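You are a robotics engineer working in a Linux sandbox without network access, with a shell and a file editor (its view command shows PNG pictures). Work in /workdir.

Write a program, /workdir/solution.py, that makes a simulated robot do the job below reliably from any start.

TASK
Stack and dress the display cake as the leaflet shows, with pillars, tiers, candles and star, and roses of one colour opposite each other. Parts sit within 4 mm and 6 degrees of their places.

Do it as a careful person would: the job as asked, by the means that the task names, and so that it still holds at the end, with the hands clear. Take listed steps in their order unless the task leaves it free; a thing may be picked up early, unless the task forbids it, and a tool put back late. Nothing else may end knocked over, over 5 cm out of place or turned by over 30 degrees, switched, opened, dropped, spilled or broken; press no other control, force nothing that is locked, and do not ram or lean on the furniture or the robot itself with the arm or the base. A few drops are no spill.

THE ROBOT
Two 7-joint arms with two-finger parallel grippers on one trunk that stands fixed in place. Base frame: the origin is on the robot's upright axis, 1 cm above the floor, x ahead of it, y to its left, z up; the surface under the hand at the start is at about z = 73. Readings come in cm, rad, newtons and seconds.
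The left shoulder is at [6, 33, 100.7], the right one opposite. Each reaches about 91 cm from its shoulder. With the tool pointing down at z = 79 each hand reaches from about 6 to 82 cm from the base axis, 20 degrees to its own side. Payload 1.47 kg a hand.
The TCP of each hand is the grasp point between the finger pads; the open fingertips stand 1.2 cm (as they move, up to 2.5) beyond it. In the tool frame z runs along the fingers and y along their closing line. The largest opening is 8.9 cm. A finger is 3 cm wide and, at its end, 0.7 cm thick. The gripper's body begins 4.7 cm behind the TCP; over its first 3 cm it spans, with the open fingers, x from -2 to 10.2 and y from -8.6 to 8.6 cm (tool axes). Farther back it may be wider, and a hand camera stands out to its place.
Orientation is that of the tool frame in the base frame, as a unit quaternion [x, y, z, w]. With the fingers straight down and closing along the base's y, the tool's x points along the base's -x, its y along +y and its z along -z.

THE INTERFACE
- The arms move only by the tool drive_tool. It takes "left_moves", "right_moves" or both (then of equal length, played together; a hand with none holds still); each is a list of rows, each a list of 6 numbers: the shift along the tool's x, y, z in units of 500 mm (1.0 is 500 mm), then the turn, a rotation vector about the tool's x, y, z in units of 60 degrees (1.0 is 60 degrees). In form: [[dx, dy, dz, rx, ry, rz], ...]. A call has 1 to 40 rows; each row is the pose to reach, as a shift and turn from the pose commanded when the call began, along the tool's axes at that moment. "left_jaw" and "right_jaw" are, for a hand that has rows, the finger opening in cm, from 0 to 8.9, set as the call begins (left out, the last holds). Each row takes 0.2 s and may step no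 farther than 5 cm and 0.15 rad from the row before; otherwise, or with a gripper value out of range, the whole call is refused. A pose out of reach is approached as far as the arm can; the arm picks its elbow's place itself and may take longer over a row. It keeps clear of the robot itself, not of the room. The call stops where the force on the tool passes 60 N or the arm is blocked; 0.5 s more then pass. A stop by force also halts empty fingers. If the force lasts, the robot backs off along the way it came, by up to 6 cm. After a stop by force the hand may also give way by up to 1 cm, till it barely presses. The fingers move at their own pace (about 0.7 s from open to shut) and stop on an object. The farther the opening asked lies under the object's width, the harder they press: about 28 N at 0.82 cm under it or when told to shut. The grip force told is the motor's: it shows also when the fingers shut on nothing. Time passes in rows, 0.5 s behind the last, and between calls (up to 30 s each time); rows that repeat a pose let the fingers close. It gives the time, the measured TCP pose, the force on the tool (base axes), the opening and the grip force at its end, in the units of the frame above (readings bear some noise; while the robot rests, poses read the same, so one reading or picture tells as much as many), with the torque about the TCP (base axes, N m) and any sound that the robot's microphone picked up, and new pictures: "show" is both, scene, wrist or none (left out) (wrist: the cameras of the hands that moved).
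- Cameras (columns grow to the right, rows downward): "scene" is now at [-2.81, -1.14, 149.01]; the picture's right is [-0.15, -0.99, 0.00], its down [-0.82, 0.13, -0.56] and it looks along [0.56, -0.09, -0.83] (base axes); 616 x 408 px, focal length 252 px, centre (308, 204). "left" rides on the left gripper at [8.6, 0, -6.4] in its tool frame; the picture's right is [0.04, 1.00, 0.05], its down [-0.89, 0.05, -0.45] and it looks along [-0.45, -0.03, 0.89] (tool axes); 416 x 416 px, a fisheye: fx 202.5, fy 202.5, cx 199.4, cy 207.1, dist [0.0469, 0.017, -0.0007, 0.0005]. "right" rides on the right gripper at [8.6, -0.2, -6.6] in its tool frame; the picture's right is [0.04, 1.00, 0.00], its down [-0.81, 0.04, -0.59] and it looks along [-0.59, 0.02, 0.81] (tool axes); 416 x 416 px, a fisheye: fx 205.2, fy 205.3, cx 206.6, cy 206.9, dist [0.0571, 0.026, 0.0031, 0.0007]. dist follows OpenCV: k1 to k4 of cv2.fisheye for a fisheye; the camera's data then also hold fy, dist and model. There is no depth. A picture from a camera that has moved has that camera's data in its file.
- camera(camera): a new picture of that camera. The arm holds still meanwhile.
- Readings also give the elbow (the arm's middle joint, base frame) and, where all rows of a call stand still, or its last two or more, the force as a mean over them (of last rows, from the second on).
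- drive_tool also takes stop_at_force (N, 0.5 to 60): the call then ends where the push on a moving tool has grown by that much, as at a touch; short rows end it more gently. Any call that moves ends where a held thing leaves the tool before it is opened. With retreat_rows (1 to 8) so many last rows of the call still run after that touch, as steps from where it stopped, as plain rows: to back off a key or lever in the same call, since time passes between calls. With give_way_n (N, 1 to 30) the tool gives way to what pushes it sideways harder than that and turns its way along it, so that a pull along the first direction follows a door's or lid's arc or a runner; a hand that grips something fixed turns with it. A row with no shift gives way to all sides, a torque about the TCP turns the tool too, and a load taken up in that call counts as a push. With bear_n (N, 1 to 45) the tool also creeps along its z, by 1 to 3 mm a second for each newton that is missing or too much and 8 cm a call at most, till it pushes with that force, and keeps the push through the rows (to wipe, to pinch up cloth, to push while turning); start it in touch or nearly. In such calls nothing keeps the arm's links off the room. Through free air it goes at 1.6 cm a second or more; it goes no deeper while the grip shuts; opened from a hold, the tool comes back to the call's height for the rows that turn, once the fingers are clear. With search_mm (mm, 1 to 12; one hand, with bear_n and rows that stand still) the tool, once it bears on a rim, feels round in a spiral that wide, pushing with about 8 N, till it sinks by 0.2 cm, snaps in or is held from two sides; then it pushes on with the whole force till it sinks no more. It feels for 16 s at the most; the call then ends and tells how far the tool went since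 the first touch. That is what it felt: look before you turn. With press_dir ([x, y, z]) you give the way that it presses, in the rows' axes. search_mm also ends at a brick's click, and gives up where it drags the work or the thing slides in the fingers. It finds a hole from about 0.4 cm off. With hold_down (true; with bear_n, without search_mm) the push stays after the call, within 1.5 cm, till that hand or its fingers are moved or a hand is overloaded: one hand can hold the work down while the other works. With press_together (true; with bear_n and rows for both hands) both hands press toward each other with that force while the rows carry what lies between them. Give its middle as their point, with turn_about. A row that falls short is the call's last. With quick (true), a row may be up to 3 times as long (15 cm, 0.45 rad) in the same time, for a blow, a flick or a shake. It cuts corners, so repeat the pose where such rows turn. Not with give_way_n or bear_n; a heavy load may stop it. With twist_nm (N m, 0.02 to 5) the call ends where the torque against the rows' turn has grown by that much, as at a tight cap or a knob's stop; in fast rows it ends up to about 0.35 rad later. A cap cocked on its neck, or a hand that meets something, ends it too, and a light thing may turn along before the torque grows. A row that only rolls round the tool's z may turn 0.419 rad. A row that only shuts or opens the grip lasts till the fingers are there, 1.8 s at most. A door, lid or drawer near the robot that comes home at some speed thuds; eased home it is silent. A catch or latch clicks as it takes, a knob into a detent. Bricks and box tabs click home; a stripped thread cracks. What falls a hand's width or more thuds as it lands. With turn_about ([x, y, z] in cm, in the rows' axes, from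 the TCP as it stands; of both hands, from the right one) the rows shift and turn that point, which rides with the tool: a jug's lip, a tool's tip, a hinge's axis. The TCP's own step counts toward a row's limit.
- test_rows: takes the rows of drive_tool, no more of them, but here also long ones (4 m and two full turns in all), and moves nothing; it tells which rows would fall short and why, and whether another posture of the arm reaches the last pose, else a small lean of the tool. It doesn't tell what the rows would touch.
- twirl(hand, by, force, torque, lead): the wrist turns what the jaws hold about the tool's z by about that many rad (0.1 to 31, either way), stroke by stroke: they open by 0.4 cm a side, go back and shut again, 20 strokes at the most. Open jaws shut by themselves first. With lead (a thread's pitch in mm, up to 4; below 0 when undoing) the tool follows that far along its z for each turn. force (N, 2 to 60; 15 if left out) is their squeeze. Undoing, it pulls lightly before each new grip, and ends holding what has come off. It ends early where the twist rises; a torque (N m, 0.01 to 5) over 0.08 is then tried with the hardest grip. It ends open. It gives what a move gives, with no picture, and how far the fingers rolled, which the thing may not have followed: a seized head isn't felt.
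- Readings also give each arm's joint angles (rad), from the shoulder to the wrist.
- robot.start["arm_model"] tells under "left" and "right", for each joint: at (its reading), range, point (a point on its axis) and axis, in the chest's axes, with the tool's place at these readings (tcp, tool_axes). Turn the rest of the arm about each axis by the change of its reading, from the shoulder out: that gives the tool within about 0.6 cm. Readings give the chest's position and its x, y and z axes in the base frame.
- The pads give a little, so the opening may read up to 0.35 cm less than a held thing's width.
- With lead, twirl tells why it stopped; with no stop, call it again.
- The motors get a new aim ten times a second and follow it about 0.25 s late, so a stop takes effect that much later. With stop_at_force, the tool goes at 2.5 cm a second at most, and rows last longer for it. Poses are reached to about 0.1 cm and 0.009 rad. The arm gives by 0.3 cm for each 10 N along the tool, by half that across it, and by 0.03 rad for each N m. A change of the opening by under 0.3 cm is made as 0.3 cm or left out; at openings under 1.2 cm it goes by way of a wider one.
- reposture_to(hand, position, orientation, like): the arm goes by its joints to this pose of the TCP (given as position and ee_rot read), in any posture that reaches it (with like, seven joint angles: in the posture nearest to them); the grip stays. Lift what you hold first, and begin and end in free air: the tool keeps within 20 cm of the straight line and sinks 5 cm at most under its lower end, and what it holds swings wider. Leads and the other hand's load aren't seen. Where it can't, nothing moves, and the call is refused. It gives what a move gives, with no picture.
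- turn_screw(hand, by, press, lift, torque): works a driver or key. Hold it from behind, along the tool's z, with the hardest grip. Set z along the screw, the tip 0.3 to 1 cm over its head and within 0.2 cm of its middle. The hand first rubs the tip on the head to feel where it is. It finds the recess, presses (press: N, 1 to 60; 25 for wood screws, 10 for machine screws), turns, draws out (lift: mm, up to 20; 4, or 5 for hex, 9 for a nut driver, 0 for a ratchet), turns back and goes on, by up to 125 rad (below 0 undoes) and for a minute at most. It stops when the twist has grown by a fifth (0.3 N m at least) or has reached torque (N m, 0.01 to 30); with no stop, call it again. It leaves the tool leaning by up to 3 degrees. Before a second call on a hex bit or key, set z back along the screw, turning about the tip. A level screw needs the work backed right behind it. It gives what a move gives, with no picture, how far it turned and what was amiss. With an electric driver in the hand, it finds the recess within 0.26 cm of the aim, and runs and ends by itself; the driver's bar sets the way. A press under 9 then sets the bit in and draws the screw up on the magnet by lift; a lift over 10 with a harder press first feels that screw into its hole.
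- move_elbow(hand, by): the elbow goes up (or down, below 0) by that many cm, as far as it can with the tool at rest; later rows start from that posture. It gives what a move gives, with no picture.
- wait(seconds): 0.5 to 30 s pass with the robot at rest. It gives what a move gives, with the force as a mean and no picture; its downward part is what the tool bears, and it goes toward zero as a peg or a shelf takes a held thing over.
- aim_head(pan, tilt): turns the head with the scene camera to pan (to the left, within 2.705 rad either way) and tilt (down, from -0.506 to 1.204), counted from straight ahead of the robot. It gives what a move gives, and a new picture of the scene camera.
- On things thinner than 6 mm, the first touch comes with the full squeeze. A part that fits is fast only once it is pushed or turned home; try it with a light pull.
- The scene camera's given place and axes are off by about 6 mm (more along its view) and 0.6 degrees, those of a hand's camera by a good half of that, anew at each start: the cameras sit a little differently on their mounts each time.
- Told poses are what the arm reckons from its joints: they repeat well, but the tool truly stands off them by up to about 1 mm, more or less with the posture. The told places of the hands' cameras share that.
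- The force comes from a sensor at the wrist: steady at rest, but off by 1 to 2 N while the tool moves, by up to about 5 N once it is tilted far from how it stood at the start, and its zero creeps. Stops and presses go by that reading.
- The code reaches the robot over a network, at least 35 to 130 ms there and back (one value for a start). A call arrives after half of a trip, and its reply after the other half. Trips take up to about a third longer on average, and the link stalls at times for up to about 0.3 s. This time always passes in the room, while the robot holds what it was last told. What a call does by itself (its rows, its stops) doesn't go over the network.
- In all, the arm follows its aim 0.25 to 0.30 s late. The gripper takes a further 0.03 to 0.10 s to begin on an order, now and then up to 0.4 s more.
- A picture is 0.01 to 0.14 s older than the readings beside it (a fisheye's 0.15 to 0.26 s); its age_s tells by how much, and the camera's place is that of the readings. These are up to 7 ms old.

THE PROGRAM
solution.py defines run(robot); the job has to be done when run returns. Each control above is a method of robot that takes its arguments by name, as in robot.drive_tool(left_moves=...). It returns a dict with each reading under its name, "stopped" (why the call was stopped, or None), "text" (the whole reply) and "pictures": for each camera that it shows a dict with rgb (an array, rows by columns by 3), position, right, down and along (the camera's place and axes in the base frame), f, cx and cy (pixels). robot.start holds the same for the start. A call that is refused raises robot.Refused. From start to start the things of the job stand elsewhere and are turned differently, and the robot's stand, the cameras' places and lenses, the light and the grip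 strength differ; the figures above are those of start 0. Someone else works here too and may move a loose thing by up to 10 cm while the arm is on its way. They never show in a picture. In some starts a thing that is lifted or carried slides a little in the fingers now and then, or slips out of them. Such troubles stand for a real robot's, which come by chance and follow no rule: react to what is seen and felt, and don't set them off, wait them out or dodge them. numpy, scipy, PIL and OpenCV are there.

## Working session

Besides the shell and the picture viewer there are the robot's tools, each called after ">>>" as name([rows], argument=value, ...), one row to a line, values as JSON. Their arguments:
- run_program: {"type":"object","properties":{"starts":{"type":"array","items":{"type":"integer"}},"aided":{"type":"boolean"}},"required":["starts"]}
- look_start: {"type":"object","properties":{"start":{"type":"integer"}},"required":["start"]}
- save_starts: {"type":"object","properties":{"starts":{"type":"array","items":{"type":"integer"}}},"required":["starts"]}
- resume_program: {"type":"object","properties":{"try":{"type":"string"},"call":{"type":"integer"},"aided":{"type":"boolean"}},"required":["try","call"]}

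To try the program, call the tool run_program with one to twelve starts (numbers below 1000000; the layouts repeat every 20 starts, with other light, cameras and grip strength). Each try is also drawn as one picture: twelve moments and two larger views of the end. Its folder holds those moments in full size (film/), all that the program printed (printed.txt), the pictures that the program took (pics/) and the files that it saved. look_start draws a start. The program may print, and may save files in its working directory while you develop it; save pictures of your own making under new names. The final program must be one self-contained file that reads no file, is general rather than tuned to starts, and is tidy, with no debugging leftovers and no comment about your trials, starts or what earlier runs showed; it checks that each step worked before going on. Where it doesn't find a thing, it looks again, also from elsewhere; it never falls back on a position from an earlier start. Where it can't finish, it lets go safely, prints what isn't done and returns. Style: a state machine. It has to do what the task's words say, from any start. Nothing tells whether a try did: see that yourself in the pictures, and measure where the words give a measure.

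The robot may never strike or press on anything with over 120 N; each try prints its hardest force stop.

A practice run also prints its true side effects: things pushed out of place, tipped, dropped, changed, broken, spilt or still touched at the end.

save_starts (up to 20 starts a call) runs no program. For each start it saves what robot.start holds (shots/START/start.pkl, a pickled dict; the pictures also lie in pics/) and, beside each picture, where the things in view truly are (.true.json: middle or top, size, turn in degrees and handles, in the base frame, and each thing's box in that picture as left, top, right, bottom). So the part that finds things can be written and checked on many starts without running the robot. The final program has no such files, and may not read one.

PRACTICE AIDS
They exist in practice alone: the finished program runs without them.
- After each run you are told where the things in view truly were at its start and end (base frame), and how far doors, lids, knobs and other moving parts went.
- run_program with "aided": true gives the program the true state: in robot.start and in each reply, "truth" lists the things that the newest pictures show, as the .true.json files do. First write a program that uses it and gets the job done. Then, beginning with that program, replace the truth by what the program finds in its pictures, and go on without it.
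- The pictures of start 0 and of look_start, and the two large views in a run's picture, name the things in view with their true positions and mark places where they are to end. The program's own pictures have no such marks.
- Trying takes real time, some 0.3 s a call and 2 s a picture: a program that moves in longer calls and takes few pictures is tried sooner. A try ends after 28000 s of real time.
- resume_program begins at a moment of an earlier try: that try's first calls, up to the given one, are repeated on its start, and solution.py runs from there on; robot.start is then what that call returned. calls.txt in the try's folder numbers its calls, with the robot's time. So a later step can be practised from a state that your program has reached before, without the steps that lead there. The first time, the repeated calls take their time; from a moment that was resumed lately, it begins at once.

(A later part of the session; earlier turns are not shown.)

```bash
cd /workdir && cat build.sh && wc -l src/*.py dev/*.py | tail -50 && cat src/00_head.py src/10_camera.py src/20_shapes.py
```

```text
#!/bin/bash
# build.sh [extra dev files]
cd /workdir; cat src/*.py > solution.py
for f in "$@"; do cat dev/$f.py >> solution.py; done
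python -c "import ast;ast.parse(open('/workdir/solution.py').read())"; wc -l solution.py
    99 src/00_head.py
    85 src/10_camera.py
   270 src/20_shapes.py
    87 src/25_fit.py
    83 src/27_find.py
   223 src/30_scene.py
   177 src/40_arm.py
   186 src/50_plan.py
   260 src/60_job.py
    25 dev/base.py
    29 dev/cam.py
     8 dev/ed.py
    29 dev/fake.py
    38 dev/harness.py
    53 dev/job_run.py
    50 dev/kin.py
    55 dev/lab.py
    10 dev/leaf.py
    31 dev/logs.py
    14 dev/mont.py
    18 dev/ortho.py
    17 dev/ov.py
    27 dev/rect.py
    15 dev/show.py
    46 dev/survey_run.py
    16 dev/t1.py
    22 dev/t10.py
    18 dev/t11.py
    26 dev/t12.py
    21 dev/t13.py
    14 dev/t14.py
     6 dev/t15.py
    15 dev/t16.py
    11 dev/t17.py
    15 dev/t18.py
    10 dev/t19.py
    13 dev/t2.py
     8 dev/t20.py
    46 dev/t3.py
    17 dev/t4.py
    24 dev/t5.py
    25 dev/t6.py
    26 dev/t7.py
    26 dev/t8.py
    15 dev/t9.py
    14 dev/tr.py
  2323 total
"""Stack and dress the display cake as its leaflet shows.

A state machine (class Job) surveys the table, calibrates both hand cameras on the holes of the
bottom tier and reads the leaflet. For each seat, in the leaflet's order, it then locates, grasps,
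carries, aims, inserts, releases and verifies one part.

Lengths are in cm. Poses are 4x4 matrices in the base frame. A part's own frame has its origin at
the foot and z along the axis. Shapes are given at nominal size; the kit's scale is measured.
"""
import itertools
from dataclasses import dataclass
from enum import Enum, auto

import cv2
import numpy as np
from numpy.linalg import inv, norm
from scipy.optimize import least_squares
from scipy.spatial.transform import Rotation

UP = np.array([0.0, 0.0, 1.0])
DOWNWARD = np.diag([-1.0, 1.0, -1.0, 1.0])      # the tool pointing down, its camera toward the robot
WIDE_OPEN = 8.9


class Trouble(Exception):
    """A step did not work out."""


# ---------------------------------------------------------------------------------- geometry

def unit(v):
    return v / (norm(v, axis=-1, keepdims=True) + 1e-12)


def pose(position=(0, 0, 0), rotation=np.eye(3)):
    result = np.eye(4)
    result[:3, :3], result[:3, 3] = rotation, position
    return result


def turn(axis, degrees):
    """The pose that turns about the x, y or z axis; many poses for many angles."""
    i, j = {"x": (1, 2), "y": (2, 0), "z": (0, 1)}[axis]
    result = np.tile(np.eye(4), np.shape(degrees) + (1, 1))
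    result[..., i, i] = result[..., j, j] = np.cos(np.radians(degrees))
    result[..., j, i] = np.sin(np.radians(degrees))
    result[..., i, j] = -result[..., j, i]
    return result


def shift(x=0.0, y=0.0, z=0.0):
    """The pose that only shifts; many poses for many shifts."""
    offsets = np.stack(np.broadcast_arrays(x, y, z), -1)
    result = np.tile(np.eye(4), offsets.shape[:-1] + (1, 1))
    result[..., :3, 3] = offsets
    return result


def twist(vector):
    """The pose for a shift (first three numbers) and a rotation vector (last three)."""
    return pose(vector[:3], Rotation.from_rotvec(vector[3:]).as_matrix())


def rotation_vector(poses):
    return Rotation.from_matrix(poses[..., :3, :3]).as_rotvec()


def apply(poses, points):
    """Points (n, 3) moved by one pose, or by each of many."""
    return points @ np.swapaxes(poses[..., :3, :3], -1, -2) + poses[..., None, :3, 3]


def heading(frame):
    return np.degrees(np.arctan2(frame[1, 0], frame[0, 0]))


def lean(frame):
    return np.degrees(np.arccos(np.clip(frame[..., 2, 2], -1, 1)))


def wrapped(angle, period=360):
    return (angle + period / 2) % period - period / 2


def ring(radius, count, height=0.0, first=0.0):
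    angles = np.radians(first) + np.arange(count) * 2 * np.pi / count
    return np.stack([radius * np.cos(angles), radius * np.sin(angles), np.full(count, height)], 1)


def span(reach, step):
    count = int(round(reach / step))
    return np.arange(-count, count + 1) * step


def grid(*axes):
    """Every combination of the values, as one flat array for each axis."""
    return [values.ravel() for values in np.meshgrid(*axes, indexing="ij")]


# ----------------------------------------------------------------------------------- cameras

# Each paint's hue and its tolerance, then the strengths of colour over which it fades in and out.
PAINTS = {
    "cream": (70, 60, -1, 0, 0.45, 0.65),
    "white": (0, 999, -1, 0, 0.25, 0.45),
    "stem": (0, 999, -1, 0, 0.2, 0.45),
    "wood": (55, 30, -0.1, 0.2, 0.8, 1.1),
    "dowel": (55, 30, 0.1, 0.3, 0.8, 1.1),
    "gold": (68, 24, 0.55, 0.85, 8, 9),
    "wax": (35, 30, 0.5, 0.78, 8, 9),
    "ribbon": (30, 30, 0.4, 0.7, 8, 9),
    "red": (5, 32, 0.55, 0.9, 8, 9),
    "yellow": (79, 22, 0.55, 0.95, 8, 9),
    "paper": (0, 999, -1, 0, 0.3, 0.5),
    "print": (68, 25, 0.25, 0.5, 8, 9),
    "hole": (0, 999, -1, 0, 8, 9),
}
PALE_PAINTS = ("cream", "white", "wood")
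ICING = (1.0, 0.95, 0.82)


@dataclass(eq=False)
class Camera:
    """What is learnt about a camera: its true place as seen from its told one, and its colour cast."""
    name: str
    mount: np.ndarray
    gains: np.ndarray


class View:
    """One picture, with the means to look up points of the room in it."""

    def __init__(self, picture, camera):
        self.camera = camera
        self.told = pose(picture["position"], np.stack([picture[axis] for axis in ("right", "down", "along")], 1))
        self.focal = np.array([picture["f"], picture.get("fy", picture["f"])])
        self.centre = np.array([picture["cx"], picture["cy"]]) - 0.5
        self.fisheye = picture.get("dist")
        self.rgb = picture["rgb"].astype(np.float32) / 255
        self.usable = np.pad(np.ones(np.subtract(self.rgb.shape[:2], 6), np.uint8), 3)
        if self.fisheye is not None:
            rows, columns = np.indices(self.usable.shape)
            self.usable[np.hypot(columns - columns.mean(), rows - rows.mean()) > 0.55 * len(rows)] = 0

    @property
    def frame(self):
        return self.told @ self.camera.mount

    @property
    def eye(self):
        return self.frame[:3, 3]

    def project(self, points):
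        local = (points - self.eye) @ self.frame[:3, :3]
        if self.fisheye is None:
            return self.centre + self.focal * local[..., :2] / np.maximum(local[..., 2:], 1e-3)
        angle = np.arctan2(np.hypot(local[..., :1], local[..., 1:2]), local[..., 2:])
        bent = angle * np.polyval([*self.fisheye[::-1], 1], angle ** 2)
        return self.centre + self.focal * bent * unit(local[..., :2])

    def cover(self, points):
        """Mark what lies behind the hull of these points as hidden."""
        cv2.fillConvexPoly(self.usable, cv2.convexHull(self.project(points).round().astype(np.int32)), 0)

    def shows(self, pixels):
        columns, rows = np.moveaxis(np.clip(pixels + 0.5, 0, np.array(self.usable.shape[::-1]) - 1).astype(int), -1, 0)
        return self.usable[rows, columns] > 0

    def sample(self, pixels):
        """The colours, with the cast taken out, at pixels (rows, columns, 2)."""
        colours = cv2.remap(self.rgb, pixels.astype(np.float32), None, cv2.INTER_CUBIC)
        return np.maximum(colours, 0) * self.camera.gains.astype(np.float32)


def likeness(colours, paint):
    """How much each colour looks like the paint (a row of PAINTS), from 0 to 1."""
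    red, green, blue = np.moveaxis(np.log(colours + 0.02), -1, 0)
    hue, tolerance, faint, full, rich, garish = paint
    strength = np.hypot(red - green, green - blue)
    off = wrapped(np.degrees(np.arctan2(green - blue, red - green)) - hue) * np.minimum(strength / 0.25, 1)
    within = np.minimum((strength - faint) / (full - faint), (garish - strength) / (garish - rich)).clip(0, 1)
    return within * np.exp(-(off / tolerance) ** 4)


# ------------------------------------------------------------------------------------ shapes

@dataclass(frozen=True)
class Kind:
    """What is known of one kind of thing, at nominal size."""
    profile: tuple          # (radius, height, paint of the stretch that begins here), foot first
    holes: tuple = ()       # (x, y, radius) of each hole in the deck
    deck: float = 0.0       # height of the face that carries other parts
    body: float = 0.0       # height of the middle of what is seen
    peg: float = 0.0        # how far it sinks into, or onto, its seat
    drop: float = 0.0       # how much of that it slides by itself, once let go
    grip: float = 0.0       # height at which the pads take it
    tips: float = 0.0       # height down to which the fingertips reach
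    width: float = 0.0      # its width between the pads
    squeeze: float = 0.9    # how far under that width the jaws are driven
    wobble: int = 0         # degrees by which it can tip toward a pad
    count: int = 1          # how many the kit has
    period: int = 0         # degrees after which it looks the same; 0 if it is round
    block: tuple = (0, 0)   # for a holder, the half lengths of its straight sides


def drilled(reach, first, radius):
    return tuple((x, y, radius) for x, y, _ in ring(reach, 4, 0, first))


def rose(paint):
    return Kind(((0.12, 0, "stem"), (0.21, 0.25, "stem"), (0.21, 1.8, paint), (0.6, 1.85, paint),
                 (1.2, 2.2, paint), (1.42, 2.7, paint), (1.05, 3.35, paint), (0.4, 3.7, paint)),
                body=2.75, peg=1.8, drop=0.85, grip=2.7, tips=1.2, width=2.75, squeeze=0.55, wobble=15, count=2)


KINDS = {
    "bottom tier": Kind(((10.5, 0, "gold"), (10.5, 0.4, "gold"), (8.9, 0.4, None), (8.55, 1.05, "ribbon"),
                         (8.55, 2.95, "cream"), (8.5, 7.0, "cream"), (8.38, 7.28, "cream"), (8.1, 7.4, "cream")),
                        holes=drilled(6.6, 0, 0.25) + drilled(4.243, 45, 0.51), deck=7.4, body=7.4, period=90),
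    "middle tier": Kind(((6.2, 1.0, "white"), (6.2, 1.4, "white"), (5.55, 1.4, None), (5.25, 2.05, "ribbon"),
                         (5.25, 3.2, "cream"), (5.2, 5.6, "cream"), (5.08, 5.88, "cream"), (4.8, 6.0, "cream"),
                         (0.6, 6.0, "dowel"), (0.6, 8.4, "dowel"), (0.42, 8.6, "dowel")),
                        holes=drilled(4.1, 0, 0.25), deck=6.0, body=6.0, peg=1.0, grip=7.5, tips=6.35, width=1.17,
                        squeeze=1.2, period=90),
    "top tier": Kind(((3.05, 0.1, None), (2.85, 0.6, "ribbon"), (2.85, 1.65, "cream"), (2.8, 4.2, "cream"),
                      (2.68, 4.48, "cream"), (2.4, 4.6, "cream")),
                     holes=((0, 0, 0.27),), deck=4.6, body=3.0, peg=2.6, grip=3.0, tips=1.3, width=5.6, squeeze=0.35),
    "pillar": Kind(((0.3, 0, "white"), (0.47, 0.35, "white"), (0.47, 3.5, "white"), (0.95, 3.5, "white"),
                    (0.95, 3.8, "white"), (0.72, 4.15, "white"), (0.68, 7.6, "white"), (0.9, 8.1, "white"),
                    (0.9, 8.7, "white")),
                   holes=((0, 0, 0.48),), deck=8.7, body=6.5, peg=3.5, grip=8.3, tips=6.3, width=1.75, count=4),
    "candle": Kind(((0.12, 0, "gold"), (0.21, 0.25, "gold"), (0.21, 1.8, "gold"), (0.4, 1.8, "gold"),
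                    (0.66, 2.1, "gold"), (0.68, 2.45, "gold"), (0.45, 2.45, "wax"), (0.45, 7.65, "wax"),
                    (0.2, 8.0, "wax")),
                   body=5.2, peg=1.8, grip=6.9, tips=5.4, width=0.9, count=4),
    "star": Kind(((0.12, 0, "gold"), (0.22, 0.25, "gold"), (0.22, 1.5, "gold"), (0.6, 1.5, "gold"),
                  (0.6, 1.7, "gold"), (0.22, 1.7, "gold"), (0.22, 4.5, "gold")),
                 body=5.5, peg=1.5, grip=5.7, tips=4.4, width=0.6, period=180),
    "red rose": rose("red"),
    "yellow rose": rose("yellow"),
    "pillar holder": Kind(((0.5, 0, "wood"), (0.5, 4.4, "wood")), deck=4.4, body=4.4, period=90, block=(5.15, 5.15),
                          holes=drilled(4.243, 45, 0.51)),
    "candle holder": Kind(((0.5, 0, "wood"), (0.5, 2.6, "wood")), deck=2.6, body=2.6, period=180, block=(6.7, 7.9),
                          holes=tuple((x, y, 0.25) for x, y in zip(*grid(span(5, 5), span(6, 6))))),
}
STAR_RADII, STAR_THICKNESS, WICK = (2.4, 1.05), 0.6, 0.4
LEAFLET_LEAN, LEAFLET_FOOT = 29.4, 0.4
LEAFLET_HEIGHT, PLAN_CENTRE, PLAN_RADIUS, PLAN_ROSES = 0.71, (0.165, 0.155, 0), 0.122, 0.083    # in leaflet widths


class Solid:
    """A stack of upright slabs with rounded corners: (half length, half width, radius, bottom, top)."""

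    def __init__(self, *slabs):
        self.slabs = np.array(slabs, float)

    def distance(self, points):
        """How far the points (in its own frame) lie outside; rough beyond a hand's width."""
        hull = np.r_[self.slabs[:, :3].max(0), self.slabs[:, 3].min(), self.slabs[:, 4].max()]
        result = self.slab_distance(points, hull)
        near = result < 4
        result[near] = self.slab_distance(points[near][:, None], self.slabs.T).min(1)
        return result

    @staticmethod
    def slab_distance(points, slab):
        x, y, z = np.moveaxis(points, -1, 0)
        aside = np.hypot(np.maximum(np.abs(x) - slab[0], 0), np.maximum(np.abs(y) - slab[1], 0)) - slab[2]
        above = np.maximum(slab[3] - z, z - slab[4])
        return np.hypot(np.maximum(aside, 0), np.maximum(above, 0))


class Figure(Solid):
    """A solid with edges: (point, tangent, both faces' normals, outward, always seen, paint)."""

    def __init__(self, slabs, edges):
        super().__init__(*slabs)
        (self.points, self.tangents, self.face_a, self.face_b, self.outward, self.marked,
         paints) = map(np.array, zip(*edges))
        self.paints, self.on_hole = np.array([PAINTS[paint] for paint in paints]), paints == "hole"
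        self.worth = np.where(self.on_hole | (paints == "stem"), 3, 1)
        self.polarity = 1.0 * self.on_hole - (paints == "wood")      # 1: darker inside, -1: lighter

    def hides(self, points, eye, grow):
        """Which points it hides from the eye when widened by a margin (all in its own frame)."""
        return np.zeros(len(points), bool)

    def contour(self, eye):
        """Indices of the edges seen from the eye (in its own frame)."""
        sight = eye - self.points
        front_a, front_b = (sight * self.face_a).sum(1) > 0, (sight * self.face_b).sum(1) > 0
        seen = np.flatnonzero(np.where(self.marked, front_b, front_a != front_b))
        return seen[~self.hides(self.points[seen], eye, -0.02)]


class Leaflet(Figure):
    """The card that leans back from its lower right corner, with the cake's plan in a gold ring."""

    def __init__(self, width):
        axes = width * turn("y", LEAFLET_LEAN)[:3, :3] @ np.array([[0, 0, -1], [1, 0, 0], [0, 1, 0]])
        half = np.array([0.5, LEAFLET_HEIGHT / 2, 0])
        lines = [(half * (1 + out + share * along), along * half / 20, out, "paper")
                 for out, along in zip(ring(1, 4), ring(1, 4, 0, 90)) for share in span(1, 1 / 20)]
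        lines += [(PLAN_CENTRE + PLAN_RADIUS * out, along * PLAN_RADIUS / 4, out, "print")
                  for out, along in zip(ring(1, 60), ring(1, 60, 0, 90))]
        self.front, self.extent = unit(axes[:, 2]), axes @ (2 * half)
        self.roses = (PLAN_CENTRE + ring(PLAN_ROSES, 4)[:, None] + ring(0.006, 8)) @ axes.T
        super().__init__([], [(axes @ point, axes @ along, self.front, self.front, axes @ out, True, paint)
                              for point, along, out, paint in lines])

    def distance(self, points):
        beyond = np.concatenate([points - self.extent, -points[..., 1:2], points @ self.front[:, None]], -1)
        return norm(np.maximum(beyond - 0.3, 0), axis=-1)


class Shape(Figure):
    """A part or holder of the kit."""

    def __init__(self, name, scale):
        kind = KINDS[name]
        self.name, self.scale = name, scale
        self.period, self.squeeze, self.wobble = kind.period, kind.squeeze, kind.wobble
        self.deck, self.body, self.peg, self.drop, self.grip, self.tips, self.width = (
            scale * value for value in (kind.deck, kind.body, kind.peg, kind.drop, kind.grip, kind.tips, kind.width))
        self.holes = [(np.array([x, y, kind.deck]) * scale, radius * scale) for x, y, radius in kind.holes]
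        self.block = scale * np.array(kind.block)
        self.profile = scale * np.array([point[:2] for point in kind.profile])
        self.radius, self.height = self.profile.max(0)
        stretch = np.searchsorted(self.profile[:, 1], self.body - 0.01) - 1
        self.paint, self.girth = kind.profile[stretch][2], self.profile[stretch, 0] + self.block.mean()
        stretches = [(a, b) for a, b in zip(self.profile, self.profile[1:]) if b[1] > a[1]]
        self.drums = [(min(a[0], b[0]), a[1], b[1]) for a, b in stretches]
        slabs = [(*self.block, max(a[0], b[0]), a[1], b[1]) for a, b in stretches]
        edges = self.block_edges() if self.block.any() else self.turned_edges([point[2] for point in kind.profile])
        if name == "star":
            edges += self.plate_edges()
            slabs.append((self.radius - 0.3, 0, STAR_THICKNESS / 2, self.body - self.radius, self.height))
        if name == "candle":
            slabs.append((0, 0, 0.1, self.height, self.height + WICK * scale))
        super().__init__(slabs, edges)

    def turned_edges(self, paints):
        """The rims, side lines and holes of a round part."""
        count = 120 if self.radius > 4 else 48
        spokes = ring(1, count)
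        corners = np.vstack([(0, self.profile[0, 1]), self.profile, (0, self.height)])
        paints = paints[:1] + paints
        normals = unit(np.diff(corners, axis=0)[:, ::-1] * (1, -1))
        edges = []
        for i, (radius, height) in enumerate(self.profile):
            marked = paints[i] != paints[i + 1]
            if paints[i] and paints[i + 1]:
                for out, along in zip(spokes, ring(radius * 2 * np.pi / count, count, 0, 90)):
                    a, b = (n[0] * out + n[1] * UP for n in normals[i:i + 2])
                    away = normals[i + 1, 1] * out - normals[i + 1, 0] * UP if marked else a + b
                    edges.append((radius * out + height * UP, along, a, b, away, marked, paints[i + 1]))
        sides = list(zip(spokes, ring(1, count, 0, -180 / count), ring(1, count, 0, 180 / count)))
        for low, high, normal, paint in zip(corners, corners[1:], normals, paints):
            pieces = int(np.ceil((high[1] - low[1]) / 0.25)) if paint else 0
            for piece in range(pieces):
                step = (high - low) / pieces
                radius, height = low + step * (piece + 0.5)
                edges += [(radius * out + height * UP, step[0] * out + step[1] * UP,
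                           normal[0] * a + normal[1] * UP, normal[0] * b + normal[1] * UP, out, False, paint)
                          for out, a, b in sides]
        for centre, radius in self.holes:
            edges += [(centre + radius * out, np.cross(UP, out) * radius * np.pi / 8, UP, UP, out, True, "hole")
                      for out in ring(1, 16)]
        return edges

    def block_edges(self):
        """The straight edges of a holder's top."""
        half = np.r_[self.block, 0]
        edges = [(out * (half + self.radius) + share * along * half + self.height * UP, along * half / 12,
                  out, UP, out, True, "wood")
                 for out, along in zip(ring(1, 4), ring(1, 4, 0, 90)) for share in span(1, 1 / 12)]
        self.radius += norm(half)
        return edges

    def plate_edges(self):
        """The outline of the star's plate, which lies in the part's x-z plane."""
        flat = ring(1, 10, 0, 90)[:, :2] * np.tile(STAR_RADII, 5)[:, None] * self.scale
        corners = np.stack([flat[:, 0], np.zeros(10), flat[:, 1] + self.body], 1)
        self.radius, _, self.height = corners.max(0)
        across = np.array([0, STAR_THICKNESS * self.scale / 2, 0])
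        sides = np.roll(corners, -1, 0) - corners
        normals = unit(np.cross(across, sides))
        edges = []
        for i, (corner, side, normal) in enumerate(zip(corners, sides, normals)):
            for sign in (-1, 1):
                face = unit(sign * across)
                edges += [(corner + share * side + sign * across, side / 6, face, normal, face + normal, False, "gold")
                          for share in (np.arange(6) + 0.5) / 6]
                if i % 2 == 0:
                    edges.append((corner + sign * across / 2, across, normals[i - 1], normal,
                                  normals[i - 1] + normal, False, "gold"))
        return edges

    def hides(self, points, eye, grow):
        rays = np.where(np.abs(eye - points) < 1e-9, 1e-9, eye - points)
        if self.block.any():
            half = np.r_[self.block + self.profile[0, 0] + grow, self.height / 2 - 0.05]
            ends = np.sort([(UP * self.height / 2 + sign * half - points) / rays for sign in (-1, 1)], 0).clip(0, 1)
            return ends[0].max(1) < ends[1].min(1)
        nearest = -(points[:, :2] * rays[:, :2]).sum(1) / (rays[:, :2] ** 2).sum(1)
        hidden = np.zeros(len(points), bool)
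        for radius, low, high in self.drums:
            ends = np.sort([(level - points[:, 2]) / rays[:, 2] for level in (low + 0.02, high - 0.05)], 0).clip(0, 1)
            closest = points[:, :2] + nearest.clip(*ends)[:, None] * rays[:, :2]
            hidden |= (ends[1] > ends[0]) & (norm(closest, axis=1) < radius + grow)
        return hidden | self.plate_hides(points, unit(rays), grow) if self.name == "star" else hidden

    def plate_hides(self, points, rays, grow):
        outer, inner = np.multiply(STAR_RADII, self.scale)
        starts = points - UP * self.body
        steps = np.maximum(span(outer, 0.15) - (starts * rays).sum(1, keepdims=True), 0)
        x, y, z = np.moveaxis(starts[:, None] + steps[..., None] * rays[:, None], -1, 0)
        off_tip = np.abs(wrapped(np.arctan2(x, z), 0.4 * np.pi))
        rim = outer * inner * np.sin(np.pi / 5) / (outer * np.sin(off_tip) + inner * np.sin(np.pi / 5 - off_tip))
        return ((np.hypot(x, z) < rim + grow) & (np.abs(y) < STAR_THICKNESS * self.scale / 2 + grow)).any(1)


@dataclass(eq=False)
class Thing:
    """A shape at a place. It rides on its carrier: a holder, a tier or a hand."""
    shape: Solid
    local: np.ndarray
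    carrier: object = None

    @property
    def pose(self):
        return self.local if self.carrier is None else self.carrier.pose @ self.local

    @property
    def middle(self):
        return (self.pose @ shift(z=self.shape.body))[:3, 3]

    def put(self, where, carrier):
        self.carrier, self.local = carrier, where if carrier is None else inv(carrier.pose) @ where

    def distance(self, points):
        return self.shape.distance(apply(inv(self.pose), points))

    def hides(self, points, eye):
        """Which of the points it hides from the eye."""
        shape, inward = self.shape, inv(self.pose)
        points, (eye,) = apply(inward, points), apply(inward, eye[None])
        hidden = norm(np.cross(unit(points - eye), UP * shape.height / 2 - eye), axis=1) < np.hypot(
            shape.radius, shape.height / 2) + 0.2
        if hidden.any():
            hidden[hidden] = shape.hides(points[hidden], eye, 0.12)
        return hidden
```

```bash
cd /workdir && cat src/25_fit.py src/27_find.py
```

```text
# -------------------------------------------------------------------- matching shapes to views

class Outline:
    """The edges of a shape that one view shows, were the shape near a given pose."""

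    def __init__(self, shape, where, view, blockers):
        eye, = apply(inv(where), view.eye[None])
        seen = shape.contour(eye)
        seen = seen[view.shows(view.project(apply(where, shape.points[seen])))]
        for blocker in blockers:
            seen = seen[~blocker.hides(apply(where, shape.points[seen]), view.eye)]
        self.view, self.points, self.on_hole = view, shape.points[seen], shape.on_hole[seen]
        self.paints, self.polarity = shape.paints[seen].T, shape.polarity[seen]
        across = np.cross(shape.tangents[seen], unit(self.points - eye))
        self.pixel = norm(self.points - eye, axis=1) / view.focal[0]
        self.weights = norm(across, axis=1) / self.pixel * shape.worth[seen]
        self.outward = unit(across) * np.sign((across * shape.outward[seen]).sum(1, keepdims=True))

    def support(self, poses, slack=0.0):
        """For each pose, the length of outline with the right paint inside and another colour outside."""
        step = self.outward * np.maximum(slack, 1.5 * self.pixel)[:, None]
        inner, outer = (self.view.sample(self.view.project(apply(poses, self.points + side * step))) for side in (-1, 1))
        change = np.log((outer + 0.04) / (inner + 0.04))
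        contrast = np.where(self.polarity, (self.polarity * change.mean(2)).clip(0) / 0.3, norm(change, axis=2) / 0.25)
        return (likeness(inner, self.paints) * (1 - np.exp(-contrast ** 2))) @ self.weights

    def match(self, where, reach):
        """Look across each edge, up to reach pixels away, for where the picture has it."""
        pixels = self.view.project(apply(where, self.points))
        self.normals = unit(self.view.project(apply(where, self.points + 0.01 * self.outward)) - pixels)
        steps = span(reach + 2, 0.5)
        trace = self.view.sample(pixels[:, None] + steps[:, None] * self.normals[:, None])
        change = np.gradient(trace, axis=1)
        slope = np.where(self.polarity, (self.polarity * change.sum(2).T).clip(0), norm(change, axis=2).T).T
        before, here, after = slope[:, 3:-5], slope[:, 4:-4], slope[:, 5:-3]
        clear = here / (here + 0.06 * (trace[:, 4:-4].mean(2) + 0.1))
        merit = clear * (0.15 + likeness(trace[:, 1:-7], self.paints[..., None])) * (here >= np.maximum(before, after))
        best = np.arange(len(pixels)), np.argmax(merit * np.exp(-0.7 * (steps[4:-4] / reach) ** 2), 1)
        offset = steps[4:-4] + 0.25 * (after - before) / np.maximum(2 * here - before - after, 1e-6)
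        self.found = pixels + offset[best].clip(-reach, reach)[:, None] * self.normals
        self.trust = self.weights * merit[best] ** 2

    def misfit(self, where):
        """How far the edges lie from where they were matched, with outliers counting little."""
        error = ((self.view.project(apply(where, self.points)) - self.found) * self.normals).sum(1)
        return np.sign(error) * np.sqrt(0.5 * self.trust * np.log1p((error / 0.8) ** 2))


def outlines(shape, where, views, blockers):
    every = (Outline(shape, where, view, blockers) for view in views)
    return [outline for outline in every if outline.weights.sum() > 10]


def agreement(shape, poses, views, blockers, slack=0.0):
    """For each of some like poses, the share of the shape's outline that the views bear out."""
    seen = outlines(shape, poses[len(poses) // 2], views, blockers)
    total = sum(outline.weights.sum() for outline in seen) + 10
    return sum((outline.support(poses, slack) for outline in seen), np.zeros(len(poses))) / total


def scan(shape, poses, views, blockers, slack):
    return poses[np.argmax(agreement(shape, poses, views, blockers, slack))]


def fit(shape, where, views, blockers, freedom, pivot=None):
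    """Move the shape until its outline lies on the pictures' edges.

    Freedom is how far it may plausibly shift (cm) and turn (rad) in the axes of the pivot.
    """
    pivot = where if pivot is None else pivot
    rest, amounts = inv(pivot) @ where, np.zeros(6)

    def moved(trial):
        return pivot @ twist(trial * freedom) @ rest

    def errors(trial):
        place = moved(trial)
        return np.concatenate([trial] + [outline.misfit(place) for outline in seen])

    for reach in (4, 2.5, 1.5):
        seen = outlines(shape, moved(amounts), views, blockers)
        for outline in seen:
            outline.match(moved(amounts), reach)
        amounts = least_squares(errors, amounts, method="lm", xtol=1e-3, ftol=1e-3).x
    return moved(amounts)


def hole_turn(shape, where, views, blockers):
    """The pose turned about its axis so that the shape's holes lie on the darkest spots."""
    poses = where @ turn("z", span(shape.period / 2, 1))
    centres = apply(poses, np.array([centre for centre, _ in shape.holes]))
    darkness = np.zeros(len(poses))
    for view in views:
        pixels = view.project(centres)
        seen = view.shows(pixels)
        for blocker in blockers + [Thing(shape, where)]:
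            seen &= ~blocker.hides(centres.reshape(-1, 3) + 0.15 * UP, view.eye).reshape(seen.shape)
        light = np.log(view.sample(pixels).mean(2) + 0.04)
        darkness += (seen * (np.median(light, 0) - light).clip(0, 0.7)).sum(1)
    return poses[np.argmax(sum(np.roll(darkness, step) for step in range(-2, 3)))]


def turned_to_fit(shape, where, views, blockers):
    """The pose turned about its axis to where the shape fits the views best."""
    if not shape.period:
        return where
    if shape.holes and not shape.block.any():
        return hole_turn(shape, where, views, blockers)
    offsets = shift(*grid(span(4.2, 0.6), span(4.2, 0.6))) if shape.block.any() else shift([0.0])
    poses = [offsets @ where @ turn("z", angle) for angle in np.arange(0, shape.period, 5)]
    scores = [agreement(shape, alike, views, blockers, 0.05 * shape.radius) for alike in poses]
    return np.vstack(poses)[np.argmax(scores)]


def best_fit(shape, guess, rivals, views, blockers, freedom, pivot=None):
    """The fit from a guess or, if clearly better, from a rival; and how well the views bear it out."""
    poses = [fit(shape, where, views, blockers, np.array(freedom), pivot) for where in (guess, *rivals)]
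    scores = [agreement(shape, where[None], views, blockers)[0] for where in poses]
    best = np.argmax(scores) if max(scores) > scores[0] + 0.03 else 0
    return poses[best], scores[best]


def located(shape, guess, views, blockers, reach):
    """A shape's pose within reach of a guess and at its level, and how well the views bear it out."""
    rival = scan(shape, shift(*grid(span(reach, 0.2), span(reach, 0.2))) @ guess, views, blockers, 0.2)
    freedom = (0.5, 0.5, 0, 0, 0, 0.05 * bool(shape.period or lean(guess) > 10))
    return best_fit(shape, guess, [rival], views, blockers, freedom, shift(*Thing(shape, guess).middle))


def blobs(paint, girth, level, views, centre, reach):
    """Points at a level, near a centre, where the views show a patch of the paint; the clearest first."""
    cell = min(0.4, girth / 2)
    x, y = np.meshgrid(centre[0] + span(reach + 2 * girth, cell), centre[1] + span(reach + 2 * girth, cell))
    points = np.stack([x, y, np.full(x.shape, level)], -1)
    total, count = 0.0, 0.5
    for view in views:
        pixels = view.project(points)
        colours, seen = view.sample(pixels), view.shows(pixels)
        total += seen * likeness(colours, PAINTS[paint]) * (colours.max(2) if paint in PALE_PAINTS else 1)
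        count += seen
    radii = np.hypot(*np.meshgrid(span(1.5 * girth + 0.5, cell), span(1.5 * girth + 0.5, cell)))
    inside, around = radii < girth, (radii > 1.1 * girth) & (radii < 1.5 * girth + 0.5)
    score = cv2.filter2D(total / count, -1, inside / inside.sum() - around / around.sum())
    peaks = (score >= cv2.dilate(score, inside.astype(np.uint8))) & (score > 0.01)
    peaks &= np.hypot(x - centre[0], y - centre[1]) < reach
    return points[peaks][np.argsort(-score[peaks])]


def held_pose(part, view, blockers):
    """Where the hand's view shows the part that it holds, which may have sunk and tipped between the pads."""
    shape, tool = part.shape, part.carrier.pose
    pivot = shift(*(part.pose @ shift(z=shape.grip))[:3, 3]) @ turn("z", heading(tool @ turn("z", 90)) - 90)
    sinks, options = span(1.5, 0.1), []
    for tilt, roll in itertools.product(span(30, 1.5), span(shape.wobble, 3)):
        poses = pivot @ shift(z=sinks) @ turn("y", tilt) @ turn("x", roll) @ inv(pivot) @ part.pose
        scores = agreement(shape, poses, [view], blockers, 0.1) - 0.05 * np.abs(sinks) - 0.002 * np.hypot(tilt, roll)
        options.append((scores.max(), poses[scores.argmax()]))
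    rival = max(options, key=lambda option: option[0])[1]
    freedom = (0.01, 0.05, 0.1, 0.01 + np.radians(shape.wobble) / 2, 0.08, 0.05 * bool(shape.period))
    return best_fit(shape, part.pose, [rival], [view], blockers, freedom, pivot)


def seated_pose(part, views, blockers):
    """Where the views show a part that was put in its seat, and how well they bear it out."""
    shape = part.shape
    where = scan(shape, part.pose @ shift(z=span(shape.peg, 0.1).clip(0)), views, blockers, 0.1)
    where = fit(shape, where, views, blockers, np.array([0.02, 0.02, 0.3, 0.005, 0.005, 0.05 * bool(shape.period)]))
    return where, agreement(shape, where[None], views, blockers)[0]
```

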